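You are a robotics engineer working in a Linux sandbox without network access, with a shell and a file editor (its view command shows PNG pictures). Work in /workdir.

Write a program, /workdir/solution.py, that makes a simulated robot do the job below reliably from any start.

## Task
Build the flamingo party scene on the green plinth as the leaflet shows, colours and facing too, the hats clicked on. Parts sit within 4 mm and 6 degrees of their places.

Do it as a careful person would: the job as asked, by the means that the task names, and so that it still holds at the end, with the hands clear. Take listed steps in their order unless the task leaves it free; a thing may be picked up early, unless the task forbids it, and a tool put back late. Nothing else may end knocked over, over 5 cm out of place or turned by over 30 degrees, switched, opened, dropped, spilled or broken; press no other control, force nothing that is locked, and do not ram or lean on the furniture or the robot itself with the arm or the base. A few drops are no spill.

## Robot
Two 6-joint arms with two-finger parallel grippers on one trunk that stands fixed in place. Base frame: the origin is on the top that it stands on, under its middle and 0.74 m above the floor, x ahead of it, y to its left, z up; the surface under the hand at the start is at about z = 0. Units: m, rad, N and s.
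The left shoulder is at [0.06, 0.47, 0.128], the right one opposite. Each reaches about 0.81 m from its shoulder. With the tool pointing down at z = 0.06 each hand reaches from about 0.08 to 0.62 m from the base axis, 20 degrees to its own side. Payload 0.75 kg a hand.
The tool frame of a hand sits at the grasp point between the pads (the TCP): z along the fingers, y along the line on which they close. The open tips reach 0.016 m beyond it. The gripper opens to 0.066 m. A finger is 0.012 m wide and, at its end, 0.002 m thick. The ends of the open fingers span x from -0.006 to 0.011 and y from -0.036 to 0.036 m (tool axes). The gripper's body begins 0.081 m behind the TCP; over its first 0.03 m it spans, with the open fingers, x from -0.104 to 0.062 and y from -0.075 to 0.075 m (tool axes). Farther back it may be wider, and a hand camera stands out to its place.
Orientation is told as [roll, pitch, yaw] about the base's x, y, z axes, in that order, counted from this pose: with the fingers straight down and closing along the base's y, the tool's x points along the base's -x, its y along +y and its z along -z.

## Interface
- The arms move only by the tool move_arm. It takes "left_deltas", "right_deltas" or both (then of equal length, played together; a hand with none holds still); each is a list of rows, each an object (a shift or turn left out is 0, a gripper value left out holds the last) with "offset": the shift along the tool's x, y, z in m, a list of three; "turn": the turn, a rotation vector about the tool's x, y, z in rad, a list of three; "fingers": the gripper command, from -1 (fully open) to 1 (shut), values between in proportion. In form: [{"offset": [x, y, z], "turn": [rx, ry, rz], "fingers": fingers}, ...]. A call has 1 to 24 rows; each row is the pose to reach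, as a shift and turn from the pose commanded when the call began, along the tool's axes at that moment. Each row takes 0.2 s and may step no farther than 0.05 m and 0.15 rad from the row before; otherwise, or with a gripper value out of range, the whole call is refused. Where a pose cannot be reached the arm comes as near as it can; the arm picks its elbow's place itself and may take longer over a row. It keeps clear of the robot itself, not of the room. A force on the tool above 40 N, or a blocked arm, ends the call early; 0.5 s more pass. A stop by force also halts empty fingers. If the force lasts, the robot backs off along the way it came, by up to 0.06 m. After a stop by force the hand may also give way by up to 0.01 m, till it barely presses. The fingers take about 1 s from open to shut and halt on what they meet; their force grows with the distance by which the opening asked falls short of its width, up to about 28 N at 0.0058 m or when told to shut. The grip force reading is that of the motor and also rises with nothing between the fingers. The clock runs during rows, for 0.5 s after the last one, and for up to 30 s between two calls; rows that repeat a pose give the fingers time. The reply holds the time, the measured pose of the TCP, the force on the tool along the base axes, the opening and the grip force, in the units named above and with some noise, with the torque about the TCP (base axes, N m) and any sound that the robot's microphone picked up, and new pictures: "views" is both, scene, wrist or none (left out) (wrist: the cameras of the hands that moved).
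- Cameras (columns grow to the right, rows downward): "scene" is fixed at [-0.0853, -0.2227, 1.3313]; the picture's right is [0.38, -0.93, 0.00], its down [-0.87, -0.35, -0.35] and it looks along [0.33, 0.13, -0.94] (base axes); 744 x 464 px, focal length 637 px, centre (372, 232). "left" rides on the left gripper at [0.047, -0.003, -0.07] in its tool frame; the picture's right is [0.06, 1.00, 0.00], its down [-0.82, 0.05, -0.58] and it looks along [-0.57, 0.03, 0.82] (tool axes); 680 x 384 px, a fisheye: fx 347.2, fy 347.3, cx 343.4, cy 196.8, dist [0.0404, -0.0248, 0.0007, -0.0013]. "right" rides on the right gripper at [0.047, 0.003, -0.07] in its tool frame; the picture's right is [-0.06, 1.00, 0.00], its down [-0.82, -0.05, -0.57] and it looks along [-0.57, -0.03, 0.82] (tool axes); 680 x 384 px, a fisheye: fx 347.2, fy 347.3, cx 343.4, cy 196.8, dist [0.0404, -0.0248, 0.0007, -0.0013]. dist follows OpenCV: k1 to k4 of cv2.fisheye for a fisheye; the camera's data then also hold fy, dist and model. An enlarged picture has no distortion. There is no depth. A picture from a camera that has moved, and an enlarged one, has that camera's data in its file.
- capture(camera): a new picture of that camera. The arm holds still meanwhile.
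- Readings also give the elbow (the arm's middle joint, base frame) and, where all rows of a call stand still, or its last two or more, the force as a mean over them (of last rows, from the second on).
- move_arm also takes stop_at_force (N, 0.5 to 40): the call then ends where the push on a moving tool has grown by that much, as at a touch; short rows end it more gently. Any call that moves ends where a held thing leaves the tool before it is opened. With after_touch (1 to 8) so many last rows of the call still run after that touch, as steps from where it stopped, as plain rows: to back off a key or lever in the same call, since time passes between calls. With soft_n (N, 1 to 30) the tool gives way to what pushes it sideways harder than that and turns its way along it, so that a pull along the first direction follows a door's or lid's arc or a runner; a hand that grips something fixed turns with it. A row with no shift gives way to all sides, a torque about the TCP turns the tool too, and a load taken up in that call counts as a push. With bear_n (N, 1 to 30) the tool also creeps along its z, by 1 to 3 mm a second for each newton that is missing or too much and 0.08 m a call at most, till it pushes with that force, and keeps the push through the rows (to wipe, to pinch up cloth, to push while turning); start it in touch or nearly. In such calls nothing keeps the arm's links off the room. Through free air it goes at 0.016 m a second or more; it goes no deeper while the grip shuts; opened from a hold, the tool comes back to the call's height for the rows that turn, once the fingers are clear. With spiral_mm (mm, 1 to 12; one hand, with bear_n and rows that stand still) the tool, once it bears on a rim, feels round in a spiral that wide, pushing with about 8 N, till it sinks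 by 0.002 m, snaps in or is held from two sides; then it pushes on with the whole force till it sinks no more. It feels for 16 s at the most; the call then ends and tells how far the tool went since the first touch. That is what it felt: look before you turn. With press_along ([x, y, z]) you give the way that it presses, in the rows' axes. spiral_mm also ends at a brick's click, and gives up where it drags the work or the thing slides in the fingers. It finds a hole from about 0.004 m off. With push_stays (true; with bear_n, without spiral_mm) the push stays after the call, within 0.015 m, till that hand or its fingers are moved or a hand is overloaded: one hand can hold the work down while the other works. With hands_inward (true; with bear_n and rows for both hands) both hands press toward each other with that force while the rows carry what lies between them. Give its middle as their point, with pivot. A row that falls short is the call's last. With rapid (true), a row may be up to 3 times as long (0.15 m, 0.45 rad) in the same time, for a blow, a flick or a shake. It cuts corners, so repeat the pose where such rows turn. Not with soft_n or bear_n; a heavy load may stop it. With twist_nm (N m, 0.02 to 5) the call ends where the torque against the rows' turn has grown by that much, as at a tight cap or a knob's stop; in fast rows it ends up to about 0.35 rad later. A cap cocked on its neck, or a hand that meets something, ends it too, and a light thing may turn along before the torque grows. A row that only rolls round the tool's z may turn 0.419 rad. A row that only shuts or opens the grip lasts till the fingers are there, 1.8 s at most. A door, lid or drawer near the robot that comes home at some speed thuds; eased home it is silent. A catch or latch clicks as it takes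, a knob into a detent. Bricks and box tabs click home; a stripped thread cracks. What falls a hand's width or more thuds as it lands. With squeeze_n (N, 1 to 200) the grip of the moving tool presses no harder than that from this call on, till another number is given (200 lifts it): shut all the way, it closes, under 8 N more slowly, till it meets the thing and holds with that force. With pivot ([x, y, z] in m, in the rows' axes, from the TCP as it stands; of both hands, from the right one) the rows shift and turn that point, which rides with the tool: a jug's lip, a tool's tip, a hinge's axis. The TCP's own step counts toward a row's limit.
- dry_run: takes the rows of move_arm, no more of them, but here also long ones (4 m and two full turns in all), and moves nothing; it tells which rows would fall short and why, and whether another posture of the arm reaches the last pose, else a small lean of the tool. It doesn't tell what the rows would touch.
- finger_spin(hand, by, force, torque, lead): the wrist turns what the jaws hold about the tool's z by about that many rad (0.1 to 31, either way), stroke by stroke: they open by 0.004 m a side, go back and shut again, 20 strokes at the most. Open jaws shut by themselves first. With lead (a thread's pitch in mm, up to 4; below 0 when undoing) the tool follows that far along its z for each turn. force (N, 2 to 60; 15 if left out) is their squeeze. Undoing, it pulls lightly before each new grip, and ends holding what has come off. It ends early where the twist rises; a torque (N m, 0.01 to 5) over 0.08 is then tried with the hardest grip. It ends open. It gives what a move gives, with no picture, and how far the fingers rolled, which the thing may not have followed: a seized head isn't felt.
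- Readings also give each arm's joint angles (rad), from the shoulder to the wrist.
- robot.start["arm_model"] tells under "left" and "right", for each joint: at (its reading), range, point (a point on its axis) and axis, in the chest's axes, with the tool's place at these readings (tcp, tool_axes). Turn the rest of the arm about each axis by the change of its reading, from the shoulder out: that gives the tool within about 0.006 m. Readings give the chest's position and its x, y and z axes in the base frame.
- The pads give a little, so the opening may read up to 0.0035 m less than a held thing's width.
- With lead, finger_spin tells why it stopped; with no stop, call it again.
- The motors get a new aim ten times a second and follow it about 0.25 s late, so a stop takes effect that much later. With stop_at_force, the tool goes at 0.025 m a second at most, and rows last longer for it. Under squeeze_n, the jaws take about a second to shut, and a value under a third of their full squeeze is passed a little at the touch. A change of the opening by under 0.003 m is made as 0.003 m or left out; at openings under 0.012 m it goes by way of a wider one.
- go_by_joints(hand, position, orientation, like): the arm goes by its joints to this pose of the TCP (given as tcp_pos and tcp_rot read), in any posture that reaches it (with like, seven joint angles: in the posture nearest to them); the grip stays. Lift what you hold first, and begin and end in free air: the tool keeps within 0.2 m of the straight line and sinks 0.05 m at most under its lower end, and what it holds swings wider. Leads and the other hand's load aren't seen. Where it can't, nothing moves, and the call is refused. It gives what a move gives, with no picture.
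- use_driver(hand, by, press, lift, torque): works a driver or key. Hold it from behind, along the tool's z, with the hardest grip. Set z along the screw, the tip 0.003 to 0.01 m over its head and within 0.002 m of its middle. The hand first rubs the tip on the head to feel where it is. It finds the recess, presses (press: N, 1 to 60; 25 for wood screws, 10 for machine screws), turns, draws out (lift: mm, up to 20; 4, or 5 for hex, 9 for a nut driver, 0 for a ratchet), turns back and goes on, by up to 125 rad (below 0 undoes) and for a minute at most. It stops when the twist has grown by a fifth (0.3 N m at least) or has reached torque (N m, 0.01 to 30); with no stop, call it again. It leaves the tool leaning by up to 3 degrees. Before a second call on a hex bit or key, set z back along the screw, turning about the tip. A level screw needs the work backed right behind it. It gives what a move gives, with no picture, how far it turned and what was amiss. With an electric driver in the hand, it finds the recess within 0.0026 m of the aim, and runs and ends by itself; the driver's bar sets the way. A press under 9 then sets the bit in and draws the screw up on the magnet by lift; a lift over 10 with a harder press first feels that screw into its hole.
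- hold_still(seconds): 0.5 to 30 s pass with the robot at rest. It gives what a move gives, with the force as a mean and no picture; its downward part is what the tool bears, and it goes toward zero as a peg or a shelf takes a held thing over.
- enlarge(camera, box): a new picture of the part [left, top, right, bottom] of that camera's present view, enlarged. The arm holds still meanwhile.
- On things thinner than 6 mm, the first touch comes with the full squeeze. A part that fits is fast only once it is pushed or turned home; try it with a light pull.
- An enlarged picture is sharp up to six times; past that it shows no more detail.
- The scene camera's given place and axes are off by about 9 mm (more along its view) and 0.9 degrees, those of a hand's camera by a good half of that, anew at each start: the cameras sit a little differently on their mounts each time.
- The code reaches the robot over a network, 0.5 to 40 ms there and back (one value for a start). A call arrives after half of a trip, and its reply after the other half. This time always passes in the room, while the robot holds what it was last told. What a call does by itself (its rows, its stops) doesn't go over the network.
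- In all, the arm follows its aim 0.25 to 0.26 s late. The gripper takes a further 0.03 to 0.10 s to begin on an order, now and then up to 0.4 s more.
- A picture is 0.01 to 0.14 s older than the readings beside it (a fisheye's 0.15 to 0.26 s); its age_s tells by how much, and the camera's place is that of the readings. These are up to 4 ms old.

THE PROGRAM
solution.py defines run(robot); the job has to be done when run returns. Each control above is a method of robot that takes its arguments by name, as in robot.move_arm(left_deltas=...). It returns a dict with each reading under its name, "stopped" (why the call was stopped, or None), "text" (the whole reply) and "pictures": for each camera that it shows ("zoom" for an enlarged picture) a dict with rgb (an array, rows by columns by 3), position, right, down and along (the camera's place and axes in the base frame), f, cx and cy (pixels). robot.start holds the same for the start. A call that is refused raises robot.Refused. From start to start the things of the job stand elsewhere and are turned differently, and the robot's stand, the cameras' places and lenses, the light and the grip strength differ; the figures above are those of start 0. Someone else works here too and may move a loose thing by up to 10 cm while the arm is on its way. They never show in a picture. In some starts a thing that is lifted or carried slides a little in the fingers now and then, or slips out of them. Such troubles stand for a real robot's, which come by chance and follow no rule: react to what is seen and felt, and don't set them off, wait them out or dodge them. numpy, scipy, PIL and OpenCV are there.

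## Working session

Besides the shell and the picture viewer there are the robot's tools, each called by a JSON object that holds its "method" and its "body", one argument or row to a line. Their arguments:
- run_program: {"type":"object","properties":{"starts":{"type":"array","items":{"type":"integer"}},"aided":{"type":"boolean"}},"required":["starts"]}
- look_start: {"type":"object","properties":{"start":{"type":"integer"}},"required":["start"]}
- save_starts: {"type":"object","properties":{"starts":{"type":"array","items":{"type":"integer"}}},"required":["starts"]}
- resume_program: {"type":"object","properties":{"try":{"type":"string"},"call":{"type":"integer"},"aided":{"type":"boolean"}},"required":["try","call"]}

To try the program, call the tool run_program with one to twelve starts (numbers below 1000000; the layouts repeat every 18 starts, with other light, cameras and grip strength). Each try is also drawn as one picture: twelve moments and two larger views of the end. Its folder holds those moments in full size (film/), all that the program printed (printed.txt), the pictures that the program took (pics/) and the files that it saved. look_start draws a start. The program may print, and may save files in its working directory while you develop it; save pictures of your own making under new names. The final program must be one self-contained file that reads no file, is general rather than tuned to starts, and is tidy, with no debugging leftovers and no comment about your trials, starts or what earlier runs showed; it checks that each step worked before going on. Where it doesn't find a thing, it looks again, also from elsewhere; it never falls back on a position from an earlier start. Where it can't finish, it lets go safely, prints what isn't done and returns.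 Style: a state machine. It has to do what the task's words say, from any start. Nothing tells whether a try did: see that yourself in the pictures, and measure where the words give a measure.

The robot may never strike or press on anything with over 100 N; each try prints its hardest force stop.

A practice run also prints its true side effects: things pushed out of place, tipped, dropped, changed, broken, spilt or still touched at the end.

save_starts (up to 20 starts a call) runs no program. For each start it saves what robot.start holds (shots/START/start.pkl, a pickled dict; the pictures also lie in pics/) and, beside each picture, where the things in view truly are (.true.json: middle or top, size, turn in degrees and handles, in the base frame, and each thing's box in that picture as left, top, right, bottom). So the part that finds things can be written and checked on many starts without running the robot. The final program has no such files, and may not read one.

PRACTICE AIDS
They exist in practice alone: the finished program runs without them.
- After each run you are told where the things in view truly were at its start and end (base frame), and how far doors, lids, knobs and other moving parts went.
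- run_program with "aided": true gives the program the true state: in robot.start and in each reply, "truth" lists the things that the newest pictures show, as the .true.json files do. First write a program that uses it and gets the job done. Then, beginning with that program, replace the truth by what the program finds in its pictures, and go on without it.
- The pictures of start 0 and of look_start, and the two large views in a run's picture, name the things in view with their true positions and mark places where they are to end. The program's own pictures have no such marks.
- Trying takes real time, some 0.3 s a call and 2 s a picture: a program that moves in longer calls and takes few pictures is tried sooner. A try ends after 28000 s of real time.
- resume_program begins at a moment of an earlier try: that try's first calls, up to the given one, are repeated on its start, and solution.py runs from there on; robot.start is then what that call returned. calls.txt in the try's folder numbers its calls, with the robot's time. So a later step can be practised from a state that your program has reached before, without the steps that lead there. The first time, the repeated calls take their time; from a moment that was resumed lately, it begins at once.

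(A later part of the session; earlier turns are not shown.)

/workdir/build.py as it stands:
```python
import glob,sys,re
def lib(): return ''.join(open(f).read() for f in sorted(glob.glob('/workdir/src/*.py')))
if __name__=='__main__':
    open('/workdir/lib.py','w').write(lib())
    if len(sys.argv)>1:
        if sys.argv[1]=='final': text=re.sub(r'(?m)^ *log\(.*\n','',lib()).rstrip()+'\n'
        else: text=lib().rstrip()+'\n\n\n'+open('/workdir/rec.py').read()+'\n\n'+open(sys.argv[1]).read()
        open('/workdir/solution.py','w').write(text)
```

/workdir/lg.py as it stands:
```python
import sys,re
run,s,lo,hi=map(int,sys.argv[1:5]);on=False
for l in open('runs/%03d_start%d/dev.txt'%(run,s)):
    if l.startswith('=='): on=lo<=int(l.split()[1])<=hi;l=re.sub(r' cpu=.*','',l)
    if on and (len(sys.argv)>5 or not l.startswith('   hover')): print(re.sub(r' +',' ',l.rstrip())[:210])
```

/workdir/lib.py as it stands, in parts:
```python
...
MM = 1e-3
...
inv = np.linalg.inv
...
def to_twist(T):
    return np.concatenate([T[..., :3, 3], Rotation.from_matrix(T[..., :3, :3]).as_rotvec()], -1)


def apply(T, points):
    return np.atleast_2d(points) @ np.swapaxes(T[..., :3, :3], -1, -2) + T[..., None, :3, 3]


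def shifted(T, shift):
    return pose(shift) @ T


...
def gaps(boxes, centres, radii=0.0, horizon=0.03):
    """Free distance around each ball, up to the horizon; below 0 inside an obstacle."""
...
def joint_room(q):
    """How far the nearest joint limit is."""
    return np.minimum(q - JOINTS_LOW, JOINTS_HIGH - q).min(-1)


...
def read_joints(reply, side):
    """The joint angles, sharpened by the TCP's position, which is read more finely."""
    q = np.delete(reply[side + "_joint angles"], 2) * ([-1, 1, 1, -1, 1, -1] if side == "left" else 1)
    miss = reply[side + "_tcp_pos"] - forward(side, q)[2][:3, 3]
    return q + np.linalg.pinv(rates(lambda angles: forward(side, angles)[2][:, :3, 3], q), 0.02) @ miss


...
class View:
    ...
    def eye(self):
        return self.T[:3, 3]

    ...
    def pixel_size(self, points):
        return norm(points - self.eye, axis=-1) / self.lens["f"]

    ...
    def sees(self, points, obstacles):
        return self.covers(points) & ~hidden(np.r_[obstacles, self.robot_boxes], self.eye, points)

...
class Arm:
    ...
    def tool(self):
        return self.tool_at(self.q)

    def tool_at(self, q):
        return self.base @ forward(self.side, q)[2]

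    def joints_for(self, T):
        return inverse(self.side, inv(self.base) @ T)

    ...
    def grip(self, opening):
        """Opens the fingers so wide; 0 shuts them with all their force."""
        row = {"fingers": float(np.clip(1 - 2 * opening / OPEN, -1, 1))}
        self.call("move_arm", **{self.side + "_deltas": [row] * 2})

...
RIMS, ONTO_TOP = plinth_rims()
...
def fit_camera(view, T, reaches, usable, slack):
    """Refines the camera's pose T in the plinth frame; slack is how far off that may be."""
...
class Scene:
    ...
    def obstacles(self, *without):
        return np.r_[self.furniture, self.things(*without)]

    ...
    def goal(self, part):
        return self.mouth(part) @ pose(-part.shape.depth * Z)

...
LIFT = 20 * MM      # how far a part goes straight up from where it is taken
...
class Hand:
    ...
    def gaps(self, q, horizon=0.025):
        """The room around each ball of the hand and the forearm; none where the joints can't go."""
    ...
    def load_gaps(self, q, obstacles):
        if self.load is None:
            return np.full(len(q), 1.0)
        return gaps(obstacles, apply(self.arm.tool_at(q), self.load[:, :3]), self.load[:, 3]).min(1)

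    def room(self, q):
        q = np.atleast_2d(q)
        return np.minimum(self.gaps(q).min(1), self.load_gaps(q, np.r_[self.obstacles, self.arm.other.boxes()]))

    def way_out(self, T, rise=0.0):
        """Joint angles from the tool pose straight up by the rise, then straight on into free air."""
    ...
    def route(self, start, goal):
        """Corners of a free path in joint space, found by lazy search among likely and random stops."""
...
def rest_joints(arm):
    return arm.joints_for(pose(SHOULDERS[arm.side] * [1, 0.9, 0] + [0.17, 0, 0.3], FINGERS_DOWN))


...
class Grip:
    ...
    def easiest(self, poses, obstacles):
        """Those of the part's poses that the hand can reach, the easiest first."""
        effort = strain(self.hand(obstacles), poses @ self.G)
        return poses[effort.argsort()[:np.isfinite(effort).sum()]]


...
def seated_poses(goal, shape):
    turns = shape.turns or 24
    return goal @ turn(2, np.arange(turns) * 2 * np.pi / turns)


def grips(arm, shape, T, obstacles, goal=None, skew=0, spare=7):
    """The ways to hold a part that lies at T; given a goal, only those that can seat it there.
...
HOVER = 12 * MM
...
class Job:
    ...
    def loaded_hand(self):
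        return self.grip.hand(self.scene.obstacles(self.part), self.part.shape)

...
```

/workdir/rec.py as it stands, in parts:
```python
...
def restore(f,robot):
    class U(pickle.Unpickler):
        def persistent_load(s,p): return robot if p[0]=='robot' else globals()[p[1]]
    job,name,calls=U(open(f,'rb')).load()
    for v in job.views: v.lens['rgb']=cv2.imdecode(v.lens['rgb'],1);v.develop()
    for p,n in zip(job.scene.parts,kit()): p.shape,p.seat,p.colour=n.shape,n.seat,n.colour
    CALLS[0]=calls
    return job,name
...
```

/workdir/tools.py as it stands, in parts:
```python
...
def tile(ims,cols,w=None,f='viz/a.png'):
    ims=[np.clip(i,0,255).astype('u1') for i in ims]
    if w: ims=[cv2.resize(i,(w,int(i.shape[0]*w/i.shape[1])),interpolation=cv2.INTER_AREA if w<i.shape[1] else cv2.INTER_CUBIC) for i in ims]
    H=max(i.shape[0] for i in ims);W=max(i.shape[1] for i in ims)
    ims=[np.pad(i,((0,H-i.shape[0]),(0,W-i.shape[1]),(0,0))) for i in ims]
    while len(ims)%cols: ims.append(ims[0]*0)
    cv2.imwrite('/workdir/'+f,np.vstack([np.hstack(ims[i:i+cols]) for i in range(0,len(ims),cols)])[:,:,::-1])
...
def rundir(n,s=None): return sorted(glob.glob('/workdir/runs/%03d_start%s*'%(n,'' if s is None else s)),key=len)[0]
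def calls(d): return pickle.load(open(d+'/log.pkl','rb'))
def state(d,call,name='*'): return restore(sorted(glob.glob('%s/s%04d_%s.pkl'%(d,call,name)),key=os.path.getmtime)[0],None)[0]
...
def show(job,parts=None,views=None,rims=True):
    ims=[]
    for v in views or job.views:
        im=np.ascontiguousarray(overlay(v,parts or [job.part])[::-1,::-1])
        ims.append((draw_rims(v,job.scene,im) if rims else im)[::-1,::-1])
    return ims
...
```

View /workdir/viz/a.png

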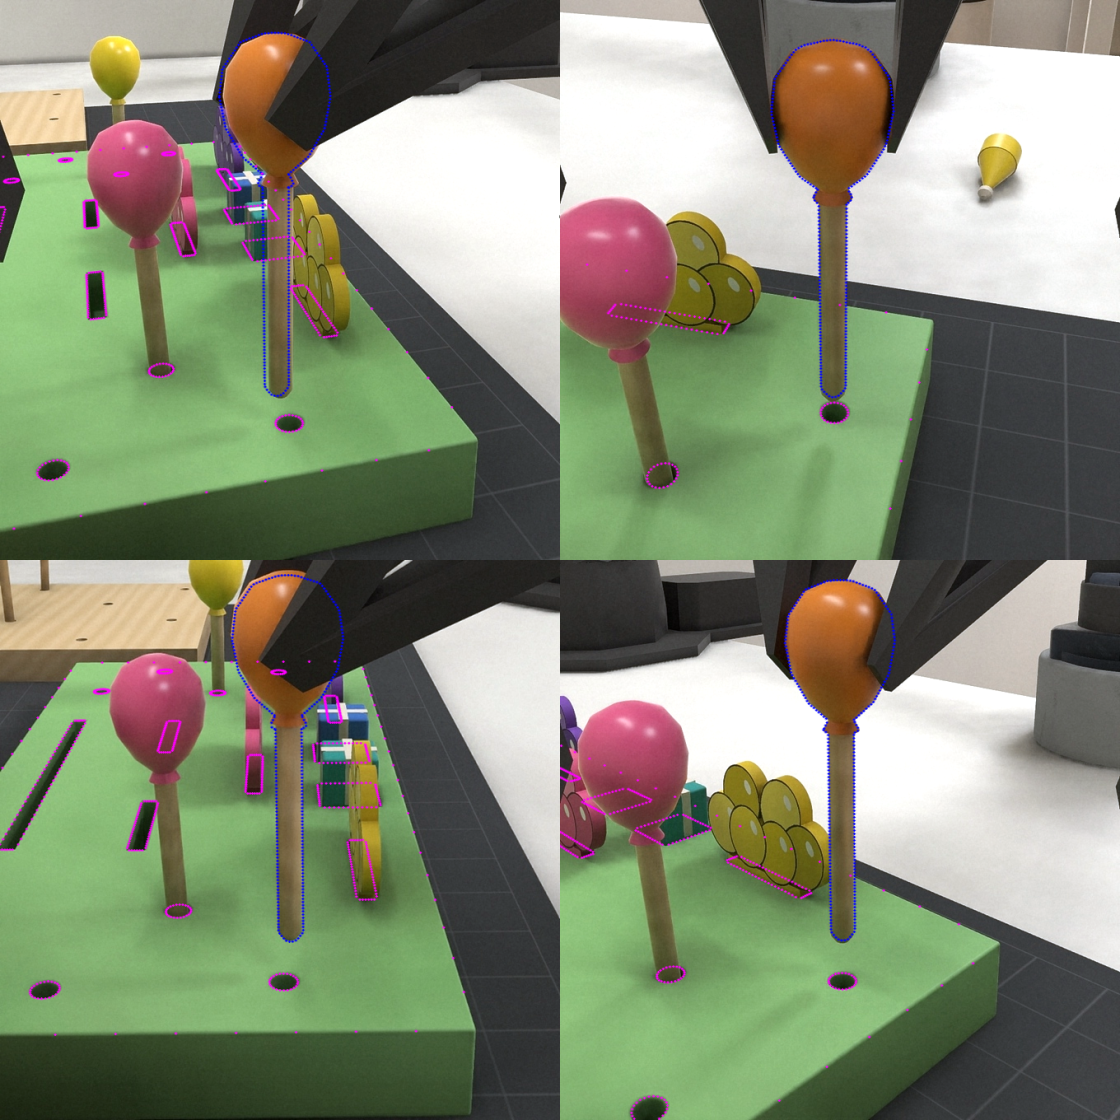

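```bash
cd /workdir && cat dyn.py; python3 lg.py 25 14 315 363 1 | grep -E "hover|touch|==.*insert" | cut -c1-150; cat > v.py <<'EOF'
from tools import *
L=calls(rundir(25,14))
for lo,hi in((315,320),(337,344),(349,358),(285,291)):
  for i in range(lo,hi):
    n,k,o,t=L[i]
    if 'right_tcp_pos' in o: print(i+1,n,t,np.array(o['right_tcp_pos'])*1000,np.degrees(read_joints(o,'right')),o['right_ft_force'],o['right_moment'],o['right_grip_width'])
  print()
EOF
python3 v.py
```

```text
from tools import *
def track(d,side):
    """per move call: (index, tag, list of aims, reading before, reading after, reply)"""
    L=calls(d);aim=None;out=[];prev=None
    for i,(n,k,o,t) in enumerate(L,1):
        if n=='go_by_joints' and k['hand']==side:
            R=Rotation.from_euler('xyz',k['orientation']).as_matrix()@FINGERS_DOWN;aim=pose(k['position'],R)
        if n=='move_arm' and side+'_deltas' in k and aim is not None and 'offset' in k[side+'_deltas'][0]:
            rows=np.array([r['offset']+r['turn'] for r in k[side+'_deltas']]);Ts=aim@from_twist(rows);a0=inverse(side,aim);aim=Ts[-1]
            out.append((i,t,np.r_[[a0],inverse(side,Ts)],prev,read_joints(o,side),o))
        if side+'_tcp_pos' in o: prev=read_joints(o,side)
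    return out
if __name__=='__main__':
    d=rundir(int(sys.argv[1]),int(sys.argv[2]));side=sys.argv[3];lo,hi=int(sys.argv[4]),int(sys.argv[5])
    np.set_printoptions(precision=1,suppress=True,linewidth=250,formatter={'float':lambda x:'%5.1f'%x})
    first=True
    for i,t,A,b,a,o in track(d,side):
        if lo<=i<=hi:
            if first: ref=a;print(a);first=False
            up=A[:,1].argmin()
            print(i,len(A)-1,'aim',1000*(A[-1]-ref),'top',1000*(A[up]-ref)[[1,2]],'read',1000*(a-ref),'lag',1000*(A[-1]-a),'z %.1f'%(1000*forward(side,a)[2][2,3]),'F',o[side+'_ft_force'])
== 315 insert orange short balloon t=588
 hover [-1.34 1.36 -0. 1.85 2.44 -0.14] 6.305 0.115
 hover [-0.45 0.73 -0. 2.82 0.22 -0.14] 6.023 0.751
 hover [ 0.1 0.54 -0. 2.89 -1.32 -1.5 ] 7.254 0.897
 touch [ 0.1 0.54 -1.5 ] [-0.04 0.47 -0.17] [-1.2, -7.7, 3.6]
== 325 insert orange short balloon t=603
 hover [ 0.96 -0.76 -0. 4.78 -0.29 -2.47] 6.561 0.61
 hover [-0.47 -1.83 -0. 0.36 1.92 1.58] 5.628 0.283
 hover [ 0.41 0.43 -0. 3.4 0.37 -0.51] 6.04 0.686
 hover [-0.34 0.4 -0. 3.49 2. 5.64] 6.345 0.754
 hover [-0.5 -0.85 -0. 3.35 0.95 -1.94] 4.706 0.86
 touch [-0.5 -0.85 -1.94] [-0.47 -0.29 -0.07] [0.2, -0.7, 4.1]
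== 337 insert orange short balloon t=620
 hover [-0.28 -0.51 -0. 4.63 0.67 -2.93] 7.446 0.81
 hover [-0.01 -0.84 -0. -0.43 1.4 7.1 ] 7.974 0.771
 hover [ 0.62 -0.91 -0. 2.56 1.29 -5.94] 6.529 0.801
 hover [ 1.25 -0.15 -0. 3.35 -3.04 -2.96] 5.24 0.767
 hover [ 0.26 0.49 -0. 4.1 -0.26 -1.1 ] 4.913 0.864
 touch [ 0.26 0.49 -1.1 ] [-0.01 0.59 -0.48] [-1.0, -5.4, 4.9]
== 349 insert orange short balloon t=638
 hover [ 1.39 -1.23 -0. 2.45 -1.32 -1.14] 6.344 0.764
 hover [-0.01 -1.7 -0. -1.09 5.1 1.55] 4.171 0.551
 hover [ 1.29 0.25 -0. 0.89 -0.37 2.13] 7.764 0.701
 hover [ 0.68 0.61 -0. 6.39 0.2 -0.63] 6.841 0.537
 hover [ 0.1 0.23 -0. 5.84 0.61 4.53] 4.81 0.733
 hover [ 0.02 -1.8 -0. -0.19 1.68 -6.81] 3.862 0.501
 hover [ 0.57 -0.02 -0. 4.72 0.82 1.86] 6.843 0.867
 touch [ 0.57 -0.02 1.86] [ 0.22 0.22 -0.18] [-1.1, -1.7, 5.0]
== 363 insert orange short balloon t=658
 hover [-0.95 1.56 -0. 2.97 1.84 1.83] 5.241 0.65
 hover [-0.8 0.84 -0. 2.64 3.47 1.7 ] 8.6 0.899
 touch [-0.8 0.84 1.7 ] [-0.94 1.42 0.86] [-3.4, -14.2, 5.0]
316 move_arm insert [282.9  56.4 100.5] [ 78.58  34.57  72.06 -40.64  61.43 -97.4 ] [-1.7, -5.4, 2.0] [-0.08, -0.05, -0.01] 0.0189
317 move_arm insert [283.9  56.1 100.2] [ 78.48  34.53  72.24 -40.79  61.21 -97.29] [-1.6, -4.7, 1.7] [-0.04, -0.07, -0.03] 0.0189
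318 move_arm insert [284.4  56.2 101.4] [ 78.46  34.45  72.2  -40.89  61.21 -97.17] [0.0, 0.9, 3.2] [-0.18, 0.11, -0.14] 0.0189
319 move_arm insert [284.2  55.8  94.1] [ 78.47  35.19  72.22 -40.91  61.21 -97.29] [-1.2, -7.7, 3.6] [0.05, 0.0, 0.06] 0.0189
320 move_arm insert [284.6  56.  102.4] [ 78.41  34.3   72.26 -40.8   61.16 -97.17] [1.3, 5.7, -4.4] [0.16, -0.02, 0.14] 0.0189

338 move_arm insert [285.   55.5 101.9] [ 78.13  33.88  72.91 -40.27  60.25 -99.58] [-0.3, 1.7, 3.6] [-0.18, 0.01, -0.14] 0.0189
339 move_arm insert [285.3  55.6 102.4] [  78.08   33.77   73.03  -40.28   60.03 -100.21] [0.1, 2.6, 4.5] [-0.22, -0.04, -0.13] 0.0189
340 move_arm insert [285.9  55.7 101. ] [ 78.06  34.19  72.52 -40.22  60.54 -99.69] [0.3, 0.3, 3.9] [-0.18, 0.07, -0.18] 0.0189
341 move_arm insert [285.9  56.4  99.7] [ 78.11  34.34  72.61 -40.5   60.28 -99.52] [0.2, 0.1, 1.6] [-0.06, 0.09, -0.05] 0.0189
342 move_arm insert [284.9  56.5  99.4] [ 78.17  34.32  72.62 -40.28  60.3  -99.69] [1.1, -0.9, 3.1] [-0.12, 0.05, -0.04] 0.0189
343 move_arm insert [284.6  56.2  94.1] [ 78.19  34.85  72.62 -40.28  60.32 -99.58] [-1.0, -5.4, 4.9] [-0.09, 0.11, 0.0] 0.0189
344 move_arm insert [284.4  56.3 102.3] [ 78.18  33.98  72.62 -40.11  60.41 -99.69] [1.6, 3.2, -5.6] [0.18, -0.01, 0.14] 0.0189

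350 move_arm insert [287.   54.8 100.3] [ 77.69  33.01  74.87 -40.63  57.69 -99.81] [0.0, -0.4, 3.1] [-0.24, -0.04, -0.11] 0.0189
351 move_arm insert [286.2  54.   98.2] [  77.69   33.16   74.83  -40.22   57.94 -100.38] [-2.1, -7.9, 1.4] [-0.15, -0.02, -0.12] 0.0189
352 move_arm insert [286.2  56.2 101.7] [  77.79   33.07   74.5   -40.51   57.84 -100.1 ] [0.2, 1.7, 3.6] [-0.18, -0.07, -0.14] 0.0189
353 move_arm insert [285.7  55.9 100.8] [ 77.79  33.02  74.7  -40.4   57.68 -99.81] [0.4, 0.7, 4.0] [-0.19, -0.02, -0.14] 0.0189
354 move_arm insert [285.4  55.2  98.8] [ 77.77  33.    75.09 -40.41  57.39 -99.98] [-1.3, -5.9, 1.3] [0.06, -0.08, 0.06] 0.0189
355 move_arm insert [286.1  53.8  97.9] [ 77.8   33.28  74.78 -40.52  58.18 -99.69] [-1.5, -6.7, 1.9] [-0.14, -0.03, -0.12] 0.0189
356 move_arm insert [285.9  55.4 100.8] [ 77.75  32.93  74.86 -40.4   57.6  -99.98] [-0.5, 1.4, 3.1] [-0.18, 0.06, -0.15] 0.0189
357 move_arm insert [285.5  54.9  93.9] [ 77.77  33.56  74.99 -40.4   57.51 -99.69] [-1.1, -1.7, 5.0] [0.0, 0.04, -0.02] 0.0189
358 move_arm insert [285.6  54.3 102.1] [ 77.72  32.61  75.11 -40.22  57.62 -99.81] [1.1, 2.8, -4.3] [0.17, -0.06, 0.17] 0.0189

286 move_arm insert [ 311.6 -132.5  103.9] [ 77.21  13.87 118.77 -74.08  62.7  128.23] [-1.3, -3.0, 3.0] [-0.11, -0.13, -0.15] 0.0189
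287 move_arm insert [ 312.1 -132.7  105.5] [ 77.12  13.62 118.78 -74.08  62.66 127.71] [-2.0, -5.4, 2.1] [0.0, 0.0, 0.1] 0.0189
288 move_arm insert [ 313.  -133.5  104.8] [ 76.98  13.75 118.76 -74.07  62.73 127.88] [-1.1, -4.7, 2.8] [-0.06, -0.18, -0.08] 0.0189
289 move_arm insert [ 312.9 -133.6   96. ] [ 77.    15.11 118.73 -74.19  62.7  128.4 ] [-2.2, -2.6, 3.9] [0.02, -0.05, -0.16] 0.0189
290 move_arm insert [ 313.  -133.2   89.6] [ 77.    15.98 119.07 -75.02  62.27 130.  ] [0.9, 2.3, 4.3] [-0.08, -0.08, -0.16] 0.0189
291 move_arm insert [ 312.6 -133.2   85.5] [ 77.09  16.56 119.36 -75.6   62.13 130.98] [0.0, 1.6, 5.8] [-0.11, 0.0, -0.14] 0.0189
```

```bash
cd /workdir && export OMP_NUM_THREADS=1 OPENBLAS_NUM_THREADS=1 && cat > v.py <<'EOF'
from tools import *
for s,c in ((14,826),(17,693),(17,725),(15,683),(16,457),(10,528)):
    j=state(rundir(25,s),c,'carry');S,p,g=j.scene,j.part,j.grip
    hand=j.loaded_hand();seats=seated_poses(S.goal(p),p.shape);ob=S.obstacles(p)
    e=g.easiest(seats,ob);print('==',s,c,p,g.arm.side,'seats',len(e),'now',g.arm.tool[:3,3],'room now',1000*hand.gaps(g.arm.q).min(),1000*hand.load_gaps(g.arm.q[None],ob),'other',g.arm.other.tool[:3,3], 'plinth',S.plinth[:2,3]*1000)
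    if not len(e):
        q=g.arm.joints_for(seats@g.G);print(' q',q[np.argsort(-joint_room(q))[:3]],joint_room(q).max(),joint_room(q-g.arm.offsets).max(),1000*g.hand(ob).gaps(q).min(1))
    g.arm.other.reading=rest_joints(g.arm.other)-g.arm.other.offsets
    for T in shifted(e@g.G,(p.shape.depth+HOVER)*Z)[:2]:
        way=hand.way_out(T,LIFT-HOVER)
        if way is None:
            q=g.arm.joints_for(shifted(T,np.outer(np.arange(0,.2,.016),Z)));print(' no way; up:',1000*hand.gaps(q).min(1),1000*hand.load_gaps(q,ob),joint_room(q-g.arm.offsets))
        else: print(' way',len(way),g.arm.tool_at(way[-1])[:3,3],1000*hand.room(way[-1]),joint_room(way[-1]),'route',hand.route(g.arm.q,way[-1]) is not None)
EOF
python3 v.py; python3 lg.py 25 10 515 545 | cut -c1-150;python3 lg.py 25 10 610 690 | cut -c1-150
```

```text
== 14 826 pale backdrop left seats 1 now [0.48 0.19 0.19] room now 25.0 [17.53] other [ 0.23 -0.42  0.3 ] plinth [315.71 -44.55]
 no way; up: [   25.    25.    25.    25.    25.    25. -1000. -1000. -1000. -1000. -1000. -1000. -1000.] [ 9.72  9.98  9.75  9.73  9.82 16.18 24.75 23.31 23.09 23.73 27.54 30.   30.  ] [ 0.51  0.45  0.38  0.29  0.19  0.04 -0.25 -0.25 -0.25 -0.25 -0.25 -0.25 -0.25]
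== 17 693 pale backdrop left seats 0 now [0.23 0.42 0.3 ] room now 25.0 [30.] other [ 0.26 -0.03  0.2 ] plinth [309.98 -42.27]
 q [[-0.95  0.56  1.08 -0.33  1.09  0.71]] 0.6044947157246454 0.6046315147650373 [-36.98]
== 17 725 pale backdrop left seats 1 now [0.23 0.42 0.3 ] room now 25.0 [30.] other [ 0.23 -0.42  0.3 ] plinth [310.6  -90.38]
 no way; up: [   25.    25. -1000. -1000. -1000. -1000. -1000. -1000. -1000. -1000. -1000. -1000. -1000.] [10.32 10.51 10.23  4.85  0.22 -0.07  7.56  5.2   5.07  4.81  8.29 16.7  25.91] [ 0.15  0.03 -0.25 -0.25 -0.25 -0.25 -0.25 -0.25 -0.25 -0.25 -0.25 -0.25 -0.25]
== 15 683 pale backdrop left seats 0 now [0.23 0.42 0.3 ] room now 25.0 [30.] other [ 0.36 -0.06  0.19] plinth [312.35 -47.97]
 q [[-0.92  0.5   1.25 -0.52  0.88  0.89]] 0.6294017908376213 0.6286618257974441 [-57.31]
== 16 457 teal hat left seats 0 now [0.24 0.22 0.06] room now 21.40711434185505 [21.36] other [ 0.23 -0.42  0.3 ] plinth [270.31 -41.81]
 q [[-0.88  0.51  1.7  -1.65  0.89 -1.04]
 [-1.44  0.49  1.71  1.63  0.83  1.03]
 [-1.5   0.61  1.48  1.39  1.1   1.15]] 0.6375490288351182 0.6515660822677942 [  -18.88   -16.32 -1000.   -1000.   -1000.   -1000.   -1000.   -1000.   -1000.   -1000.   -1000.   -1000.   -1000.   -1000.      -0.44    -6.14   -10.71    -8.11    -2.9    -20.65   -13.8     -8.6
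    -2.58   -11.77]
== 10 528 teal hat left seats 0 now [ 0.3  -0.06  0.13] room now 4.110977053642273 [8.28] other [ 0.37 -0.08  0.18] plinth [303.33 -43.73]
 q [[-1.37  0.57  1.82  2.17  0.99  0.6 ]
 [-0.86  0.58  1.8  -2.14  1.01 -0.61]
 [-1.45  0.67  1.61  1.83  1.17  0.82]] 0.591250517327579 0.5892858672936533 [   -7.8  -1000.   -1000.   -1000.   -1000.   -1000.   -1000.   -1000.   -1000.   -1000.   -1000.   -1000.   -1000.   -1000.     -17.85   -19.5    -24.31   -24.67   -24.94 -1000.     -24.97    -5.06
    -3.75    -5.99]
== 515 plan teal hat t=967
grip left [2.85 0.76 4.48] [ 0.95 0.25 -0.17] 23.0 6.527 False
== 515 approach teal hat t=967
approach 0.837 0.816 [ 0.64 -1.12 -0.26]
== 519 grasp teal hat t=976
grasp error [ 0.59 1.61 -0.66 -5.47 5.44 9.09]
width 0.014 33.2
== 522 carry teal hat t=981
== 524 measure teal hat t=988
bearer 0.857 [ 1.18 -1. 0.67 -8.75 -7.76 3.15] [-0.09 0.27 0.35 0.11 -0.28 -0.33]
in hand [ 1.93 -3.27 1.57 -15.08 79.64 85.88] 0.787 [ 0.19 0.19 0.17 8.85 9. 83.22] plinth [303.33 -43.73] 8.802
!! SETBACK the teal hat has moved in the fingers
== 528 recover teal hat t=996
== 528 carry teal hat t=996
!! SETBACK there is no room to bring the teal hat to its seat
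== 530 recover teal hat t=1001
== 530 put_down teal hat t=1001
!! SETBACK there is no room to put the teal hat down
== 530 recover teal hat t=1001
== 530 put_down teal hat t=1001
== 537 choose teal hat t=1024
== 537 locate teal hat t=1024
found teal hat 0.56 [119.21 118.56 7.24] [ 0.85 0.48 -0.24]
== 544 plan teal hat t=1037
grip left [2.82 0. 3.97] [ 0.94 0. -0.34] 23.0 5.15 False
== 544 approach teal hat t=1037
approach 0.473 0.588 [-0.09 2.26 0.37]
== 611 measure yellow tall balloon t=1165
in hand [ 1.44 1.9 -0.93 9.19 -12.58 -29.47] 0.889 [ 0.14 0.28 0.15 2.84 1.63 84.84] plinth [303.31 -43.32] 5.047
== 615 insert yellow tall balloon t=1172
 touch [ 0.24 -0.24 -0.94] [-2.12 0.23 -4.85] [-10.0, -14.0, -2.4]
 push 9.1 0.0 [ -3.71 -0.47 -10.44 -2.4 4.89 4.62] [13.1, 19.7, 1.1] []
 push 14.0 1 [ -3.26 -0.06 -13.26 -0.27 -1.13 3.08] [5.1, 6.7, 4.7] []
== 622 release yellow tall balloon t=1183
sits yellow tall balloon 0.8 [-4.57 1.6 0.86 21.89 5.18 -3.74]
!! SETBACK the yellow tall balloon was not seen in its seat
== 626 recover yellow tall balloon t=1187
== 629 choose yellow tall balloon t=1191
== 629 locate yellow tall balloon t=1191
found yellow tall balloon 0.628 [324.72 65.37 116.44] [ 0.01 -0.05 1. ]
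== 636 plan yellow tall balloon t=1209
grip left [ 0.58 -2.18 88.7 ] [ 0.04 -0.17 -0.98] 27.5 1.481 False
== 636 approach yellow tall balloon t=1209
approach 0.691 0.779 [ 0.49 -0.28 -0.1 ]
== 639 grasp yellow tall balloon t=1214
grasp error [-0.37 0.6 0.5 3.4 0.5 -0.14]
width 0.019 33.4
== 642 carry yellow tall balloon t=1219
== 643 measure yellow tall balloon t=1221
== 648 find_plinth yellow tall balloon t=1234
!! SETBACK the plinth was not found
== 655 recover yellow tall balloon t=1250
== 655 carry yellow tall balloon t=1250
!! SETBACK there is no room to bring the yellow tall balloon to its seat
== 656 recover yellow tall balloon t=1255
== 656 carry yellow tall balloon t=1255
== 657 measure yellow tall balloon t=1259
== 662 find_plinth yellow tall balloon t=1272
!! SETBACK the plinth has moved
== 670 recover yellow tall balloon t=1290
== 670 carry yellow tall balloon t=1290
== 672 measure yellow tall balloon t=1299
in hand [ 0.3 -1.06 -2.07 -1.32 2.19 16.67] 0.828 [ 0.23 0.17 0.22 2. 2.22 114.62] plinth [303.66 -43.17] 7.944
== 677 insert yellow tall balloon t=1312
 touch [-0.2 0.43 -0.97] [-0.37 0.96 -3.27] [-2.6, 3.3, 1.0]
 push 9.1 0.0 [-0.43 -0.42 -8.3 -0.92 1.32 -2.2 ] [7.1, -10.2, 2.2] []
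 push 14.0 1 [ -0.27 -0.25 -13.27 -0.11 1.25 -2.68] [-1.8, 0.1, 7.3] []
== 682 release yellow tall balloon t=1319
sits yellow tall balloon 0.799 [-1.05 -0.75 0.76 -1.24 5.79 0.55]
== 686 choose yellow tall balloon t=1323
== 686 locate orange tall balloon t=1323
found orange tall balloon 0.748 [ 455.84 -297.61 110.51] [-0.05 0.05 1. ]
```

```bash
cd /workdir && export OMP_NUM_THREADS=1 OPENBLAS_NUM_THREADS=1 && python3 dyn.py 25 10 left 615 623; cat > v.py <<'EOF'
from tools import *
d=rundir(25,10)
j=state(d,615,'insert');j2=state(d,626,'recover');j3=state(d,648,'find_plinth')
ims=show(j)+show(j2)+show(j3)
print(j.grip.arm.side,j.grip.G, 1000*j.loaded_hand().gaps(j.grip.arm.q).min())
tile(ims,3,430)
for v in j.views+j3.views: print(v.eye, v.T[:3,2])
EOF
python3 v.py
```

```text
right [[-0.74 -0.53  0.41  0.  ]
 [-0.46  0.85  0.25 -0.  ]
 [-0.48 -0.   -0.88  0.11]
 [ 0.    0.    0.    1.  ]] 20.93120850622654
[0.26 0.19 0.13] [ 0.6  -0.73 -0.32]
[0.36 0.21 0.1 ] [-0.26 -0.96 -0.11]
[ 0.44 -0.13  0.18] [-0.32  0.89 -0.32]
[ 0.13 -0.05  0.18] [ 0.89  0.32 -0.33]
```

View /workdir/viz/a.png

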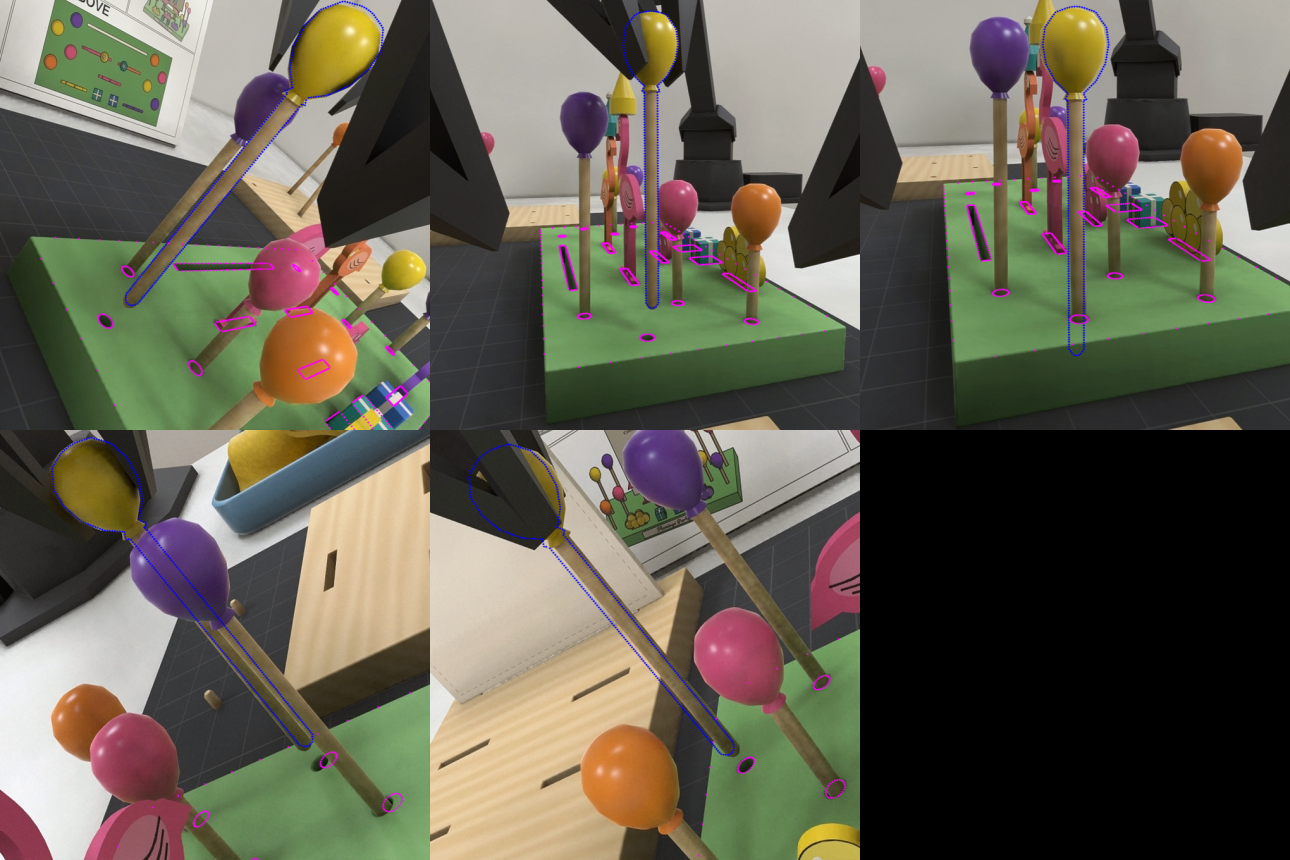

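```bash
cd /workdir && export OMP_NUM_THREADS=1 OPENBLAS_NUM_THREADS=1 && cat > v.py <<'EOF'
from tools import *
ims=[]
for s,c in ((17,681),(17,686),(15,671),(8,715)):
    j=restore(sorted(f for f in glob.glob(rundir(25,s)+'/s*.pkl') if int(os.path.basename(f)[1:5])>=c)[0],None)[0]
    ims+=show(j);S=j.scene
    things=S.things()+1.5*MM*np.eye(16)[15]
    for v in j.views:
        rims=apply(S.plinth,RIMS);u=v.sees(rims+.5*MM*Z,things);size=v.pixel_size(rims[u]).mean()
        reaches = [int(np.clip(reach * MM / size, 2, 50)) for reach in (7, 3.5, 2, 1, 0.5)]
        T,_,count=fit_camera(v,inv(S.plinth)@v.T,reaches,u,np.repeat([3*MM,.006],3))
        print(s,c,v.eye,v.T[:3,2],u.sum(),count,reaches,1000*to_twist(inv(S.plinth)@v.T@inv(T)))
tile(ims,4,380)
EOF
python3 v.py
```

```text
17 681 [ 0.24 -0.24  0.18] [ 0.48  0.83 -0.27] 26 15 [17, 8, 5, 2, 2] [-0.55  0.66  0.67 -0.15 -0.98 -0.23]
17 681 [ 0.48 -0.17  0.15] [-0.68  0.68 -0.27] 113 40 [15, 7, 4, 2, 2] [-0.08  0.09 -0.07  0.55  0.47 -0.52]
17 686 [ 0.48 -0.17  0.15] [-0.68  0.68 -0.27] 114 56 [14, 7, 4, 2, 2] [ 0.01 -0.01  0.   -0.15 -0.07  0.26]
17 686 [ 0.24 -0.24  0.18] [ 0.48  0.84 -0.27] 30 14 [17, 8, 4, 2, 2] [-1.6  -1.52  1.74  1.27 -3.11  1.45]
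15 671 [ 0.25 -0.24  0.19] [ 0.48  0.83 -0.27] 19 14 [18, 9, 5, 2, 2] [-1.15  0.1   0.07  0.2   0.16  0.98]
15 671 [ 0.48 -0.17  0.15] [-0.68  0.68 -0.27] 108 101 [15, 7, 4, 2, 2] [ 0.04 -0.03  0.01 -0.22 -0.71  0.08]
8 715 [ 0.13 -0.1   0.18] [ 0.93  0.25 -0.27] 55 33 [19, 9, 5, 2, 2] [ 0.12 -0.01 -0.08  0.2   0.19  0.23]
8 715 [ 0.48 -0.17  0.15] [-0.68  0.68 -0.27] 104 97 [15, 7, 4, 2, 2] [ 0.07 -0.07 -0.02 -0.7  -1.99  0.66]
```

View /workdir/viz/a.png

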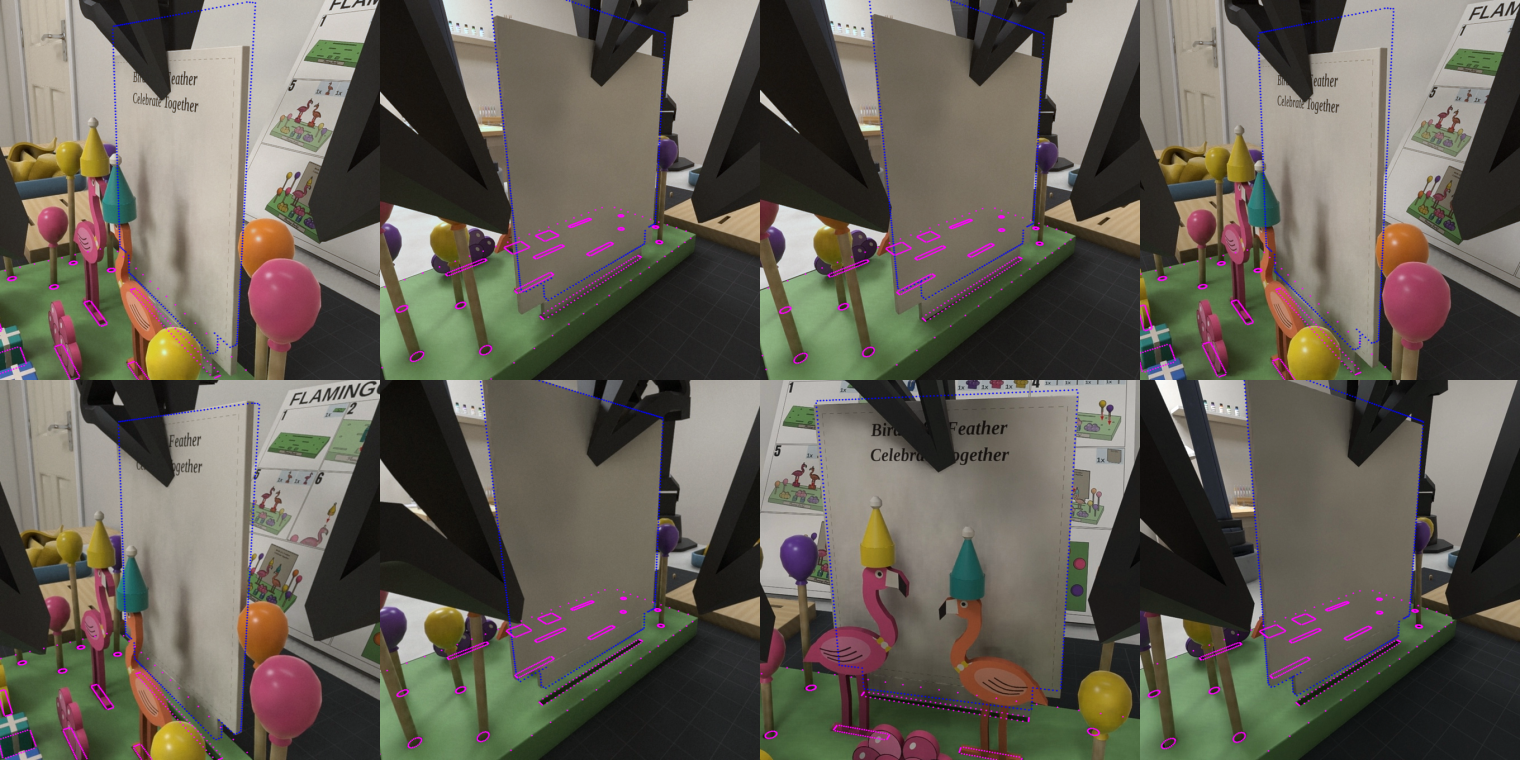

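```bash
cd /workdir && export OMP_NUM_THREADS=1 OPENBLAS_NUM_THREADS=1 && cat > v.py <<'EOF'
from tools import *
j=state(rundir(25,14),820,'plan');S,p=j.scene,j.part;ob=S.obstacles(p)
for a in j.arms: a.reading=rest_joints(a)-a.offsets
G=sorted([g for a in j.arms for g in grips(a,p.shape,p.T,ob,S.goal(p))],key=lambda g:g.cost)
seen=set()
for g in G:
    key=(g.arm.side,round(g.G[1,2],1),round(1000*apply(g.G,[.0025,0,.008])[0,1]/35),np.sign(g.G[0,1]))
    if key in seen: continue
    seen.add(key)
    h=np.arange(0,.25,.005);q=g.arm.joints_for(shifted(S.goal(p)@g.G,np.outer(h,Z)));ok=joint_room(q)>0
    print(key,'cost %.1f'%g.cost,'rise %.0f'%(1000*h[ok.argmin()-1]),'q',q[0],'room %.0f'%(1000*g.hand(ob).gaps(q[0]).min()))
    if len(seen)>16: break
EOF
python3 v.py; grep -h -A1 "measure pale" runs/025_*/dev.txt | grep "in hand" | cut -c1-70; python3 lg.py 25 12 305 375 | cut -c1-140;  python3 lg.py 25 14 533 575 | cut -c1-140; python3 lg.py 25 9 98 140 | cut -c1-140; python3 lg.py 25 17 60 100 | cut -c1-140
```

```text
('left', np.float64(-0.5), 0, np.float64(1.0)) cost 1.7 rise 110 q [-0.94  0.58  1.06 -0.34  1.1   0.72] room 18
('left', np.float64(-0.6), 0, np.float64(1.0)) cost 1.8 rise 165 q [-0.91  0.49  1.26 -0.54  0.88  0.91] room 16
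('left', np.float64(-0.8), 0, np.float64(1.0)) cost 2.0 rise 215 q [-0.87  0.45  1.42 -0.84  0.72  1.19] room 13
('left', np.float64(-0.6), 0, np.float64(-1.0)) cost 2.0 rise 175 q [-0.9   0.49  1.29 -0.55  0.87 -2.22] room 14
('left', np.float64(-0.5), 0, np.float64(-1.0)) cost 2.0 rise 120 q [-0.94  0.56  1.09 -0.34  1.08 -2.41] room 15
('left', np.float64(-0.3), 0, np.float64(1.0)) cost 2.1 rise 50 q [-0.98  0.71  0.78 -0.2   1.37  0.61] room 20
('left', np.float64(-0.8), 0, np.float64(-1.0)) cost 2.1 rise 225 q [-0.87  0.44  1.44 -0.86  0.72 -1.93] room 11
('left', np.float64(-0.9), 0, np.float64(1.0)) cost 2.3 rise 245 q [-0.84  0.43  1.55 -1.24  0.66  1.58] room 7
('left', np.float64(-0.3), 0, np.float64(-1.0)) cost 2.3 rise 55 q [-0.97  0.69  0.82 -0.2   1.35 -2.53] room 17
('left', np.float64(-0.9), 0, np.float64(-1.0)) cost 2.5 rise 245 q [-0.84  0.43  1.57 -1.26  0.65 -1.54] room 3
('left', np.float64(-0.5), 1, np.float64(1.0)) cost 3.4 rise 150 q [-0.9   0.47  1.24 -0.37  1.04  0.8 ] room 21
('left', np.float64(-0.3), 1, np.float64(1.0)) cost 3.4 rise 100 q [-0.94  0.56  1.03 -0.21  1.27  0.67] room 21
('left', np.float64(-0.6), -1, np.float64(1.0)) cost 3.6 rise 120 q [-0.95  0.6   1.08 -0.49  0.93  0.81] room 20
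('left', np.float64(-0.5), 1, np.float64(-1.0)) cost 3.7 rise 160 q [-0.89  0.45  1.27 -0.38  1.03 -2.33] room 21
('left', np.float64(-0.6), 1, np.float64(-1.0)) cost 3.7 rise 205 q [-0.85  0.39  1.44 -0.6   0.84 -2.12] room 21
('left', np.float64(-0.8), -1, np.float64(1.0)) cost 3.7 rise 180 q [-0.92  0.54  1.27 -0.77  0.74  1.08] room 17
('left', np.float64(-0.8), 1, np.float64(-1.0)) cost 3.7 rise 245 q [-0.82  0.36  1.58 -0.92  0.72 -1.82] room 20
in hand [  1.3   -0.43  -0.56 -10.22  -6.16  -2.55] 0.871 [0.14 0.14 0
in hand [ 0.13 -0.1  -0.17 -5.49 -5.47  1.21] 0.866 [0.14 0.14 0.15 1.
in hand [-0.54 -0.39 -0.29 -4.18  5.88  4.26] 0.82 [0.14 0.14 0.18 1.1
in hand [ 0.28  0.15  0.26 -3.21 -9.65 -0.47] 0.878 [0.13 0.17 0.16 1.
in hand [ 0.47  0.33 -0.5  -3.33 -8.98 -2.1 ] 0.836 [0.14 0.14 0.15 1.
in hand [  0.43  -8.83  -4.57 -58.58   2.69   7.12] 0.78 [0.16 0.19 0.
in hand [-0.34  0.31  0.06 -3.4  -3.44 -4.86] 0.834 [0.14 0.14 0.15 1.
in hand [ 1.37 -0.77  0.33 -5.33  2.89  9.64] 0.897 [0.19 0.13 0.16 1.
in hand [  0.82  -3.32  -5.17 -21.05   7.91  17.35] 0.671 [0.29 0.14 0
in hand [ -1.44   0.8   -0.91  -4.81  -8.12 -12.1 ] 0.792 [0.14 0.15 0
in hand [ 0.21 -0.4  -0.14  1.11 -1.9   0.21] 0.789 [0.14 0.14 0.16 1.
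in hand [ -0.26   0.18  -0.02  -1.19 -10.66  -7.15] 0.88 [0.15 0.15 0.
== 307 insert pink short balloon t=552
 touch [-0.53 0. -0.82] [-1. 0.01 -4.36] [-5.1, -4.7, 2.7]
 push 9.1 0.0 [-1.26 -0.13 -9.91 -2.94 2.56 4.16] [1.0, 1.0, 3.9] []
 push 14.0 1 [ -0.76 -0.32 -13.04 -1.87 -3.64 2.76] [1.6, 0.8, 6.9] []
== 312 release pink short balloon t=559
sits pink short balloon 0.427 [ -0.31 0.55 1.25 30.73 -15.17 2.63]
== 316 choose pink short balloon t=563
== 316 locate yellow short balloon t=563
!! SETBACK the yellow short balloon is not where it was
== 325 recover yellow short balloon t=586
== 325 choose yellow short balloon t=586
== 325 search yellow short balloon t=586
found yellow short balloon 0.912 [ 450.93 -133.54 18.14] [ 0.95 -0.27 0.13]
== 329 choose yellow short balloon t=593
== 329 locate yellow short balloon t=593
!! SETBACK the yellow short balloon is not where it was
== 335 recover yellow short balloon t=608
== 335 choose yellow short balloon t=608
== 335 search yellow short balloon t=608
found yellow short balloon 0.898 [ 450.98 -133.43 18.52] [ 0.95 -0.27 0.13]
== 339 choose yellow short balloon t=616
== 339 locate yellow short balloon t=616
!! SETBACK the yellow short balloon is not where it was
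== 345 recover yellow short balloon t=631
== 345 choose yellow short balloon t=631
== 345 search yellow short balloon t=631
found yellow short balloon 0.907 [ 450.78 -133.79 18.37] [ 0.95 -0.28 0.13]
== 349 choose yellow short balloon t=638
== 349 locate yellow short balloon t=638
found yellow short balloon 0.565 [ 450.6 -134. 18.65] [ 0.95 -0.27 0.13]
== 354 plan yellow short balloon t=649
grip right [ 5.71 -1.53 61.46] [ 0.95 -0.25 -0.17] 27.5 5.431 False
== 354 approach yellow short balloon t=649
approach 0.917 0.859 [ 0.46 1.08 -0.45]
== 358 grasp yellow short balloon t=657
grasp error [-1. 1.74 0.95 1.94 7.5 -4.27]
width 0.019 27.9
== 361 carry yellow short balloon t=662
== 362 measure yellow short balloon t=667
in hand [ 2.55 0.5 -0.6 -10.01 -6.77 6.05] 0.559 [ 0.24 0.42 0.23 10.22 6.66 100.68] plinth [310.98 -45.88] -0.753
== 366 insert yellow short balloon t=674
 touch [ 0.2 -0.07 -2.75] [-0.27 -0.46 -4.06] [-2.6, -4.2, 3.9]
 push 9.1 0.0 [ 0.18 -0.66 -10.26 -1.01 5.67 -2.08] [-0.1, -2.8, 3.1] []
 push 14.0 1 [ 0.47 -0.72 -13.53 -1.57 1.21 -2.19] [-0.6, -2.9, 8.2] []
== 370 release yellow short balloon t=680
sits yellow short balloon 0.444 [ 0.85 0.83 -0.15 -3.1 -2.58 -2.84]
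== 374 choose yellow short balloon t=684
== 374 locate orange short balloon t=684
found orange short balloon 0.907 [ 524.73 -339.72 11.78] [0.72 0.69 0.02]
== 535 release purple short balloon t=929
sits purple short balloon 0.336 [-0.19 0.16 0.84 44.64 17.32 1.66]
!! SETBACK the purple short balloon was not seen in its seat
== 539 recover purple short balloon t=933
== 542 choose purple short balloon t=936
== 542 locate purple short balloon t=936
!! SETBACK the purple short balloon is not where it was
== 553 recover purple short balloon t=966
== 553 choose purple short balloon t=966
== 553 search purple short balloon t=966
found purple short balloon 0.397 [ 289.65 -157.29 76.08] [-0.01 -0.05 1. ]
== 557 choose purple short balloon t=974
== 557 locate purple short balloon t=974
found purple short balloon 0.405 [ 289.36 -157.33 76. ] [-0.03 -0.06 1. ]
== 562 choose purple short balloon t=985
== 562 locate pink flamingo t=985
found pink flamingo 0.873 [429.31 233.22 71.14] [-0. -0. 1.]
== 567 plan pink flamingo t=996
grip left [ 0. 15.26 87.2 ] [ 0. 0.17 -0.98] 11.0 3.763 False
== 567 approach pink flamingo t=996
approach 0.892 0.939 [ 0.67 -0.43 0.25]
== 571 grasp pink flamingo t=1004
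grasp error [-0.46 0.17 -0.25 1.84 -1.25 0.86]
width 0.003 32.0
== 574 carry pink flamingo t=1009
== 575 measure pink flamingo t=1014
in hand [ 0.02 -0.12 -1.43 0.94 -1.62 1.39] 0.895 [0.14 0.21 0.16 2.69 1.55 3.16] plinth [315.75 -44.28] 3.059
== 101 choose teal present t=171
== 101 locate blue present t=171
found blue present 0.528 [ 217.02 -183.35 20.15] [ 0.01 -0. 1. ]
== 109 plan blue present t=188
grip right [ 0. 0. 17.5] [ 0. 0. -1.] 23.0 3.681 False
== 109 approach blue present t=188
approach 0.0 0.544 [0.02 0.02 0.03]
!! SETBACK the blue present is no longer where it was
== 112 recover blue present t=194
== 115 choose blue present t=198
== 115 locate blue present t=198
!! SETBACK the blue present is not where it was
== 122 recover blue present t=213
== 122 choose blue present t=213
== 122 search blue present t=213
found blue present 0.749 [ 280.52 -250.97 20.18] [ 0.01 -0.01 1. ]
== 126 choose blue present t=219
== 126 locate blue present t=219
found blue present 0.842 [ 280.58 -250.32 20.58] [-0.01 0. 1. ]
== 132 plan blue present t=232
grip right [ 0. 0. 19.] [ 0. 0. -1.] 23.0 3.772 False
== 132 approach blue present t=232
approach 0.765 0.883 [ 0.41 -0.1 -0.18]
== 135 grasp blue present t=238
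grasp error [ 0.52 -0.37 0.58 9.21 -1.74 -5.95]
width 0.015 32.6
== 138 carry blue present t=243
== 139 measure blue present t=246
in hand [ 1.23 -1.3 -0.49 -18.01 -5.39 31.84] 0.876 [ 0.23 0.25 0.22 14.12 9.18 23.45] plinth [313.04 -46.07] 4.37
== 70 choose None t=85
== 70 locate teal present t=85
!! SETBACK the teal present is not where it was
== 75 recover teal present t=125
== 75 choose teal present t=125
== 75 search teal present t=125
found teal present 0.695 [ 311.92 -496.07 12.76] [ 0. -0. 1.]
== 83 choose teal present t=137
== 83 locate teal present t=137
found teal present 0.807 [ 312.03 -495.48 14.83] [ 0. -0. 1.]
== 88 plan teal present t=144
grip right [ 0. 0. 19.] [ 0. 0. -1.] 23.0 3.9 False
== 88 approach teal present t=144
approach 0.506 0.75 [-0.68 -0.03 -0.27]
== 91 grasp teal present t=151
grasp error [ 0.15 0.12 -0. -2.06 1.11 -5.35]
width 0.015 27.7
== 94 carry teal present t=156
== 95 measure teal present t=161
in hand [-1.01 -1.74 -0.13 10.65 -1.57 1.94] 0.86 [ 0.15 0.23 0.2 14.47 10.3 14.9 ] plinth [312.43 -42.76] 0.642
== 99 insert teal present t=169
 touch [ 0. -0.14 -0.24] [-0.61 0.38 -2.64] [-3.9, -8.1, 0.1]
 push 9.1 0.0 [-0.63 -0.24 -8.09 0.86 -2.13 -1.9 ] [3.4, 5.8, 2.7] []
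 push 14.0 1 [ -0.63 -0.32 -13.7 0.23 0.41 4.45] [0.1, 0.3, 7.3] []
```

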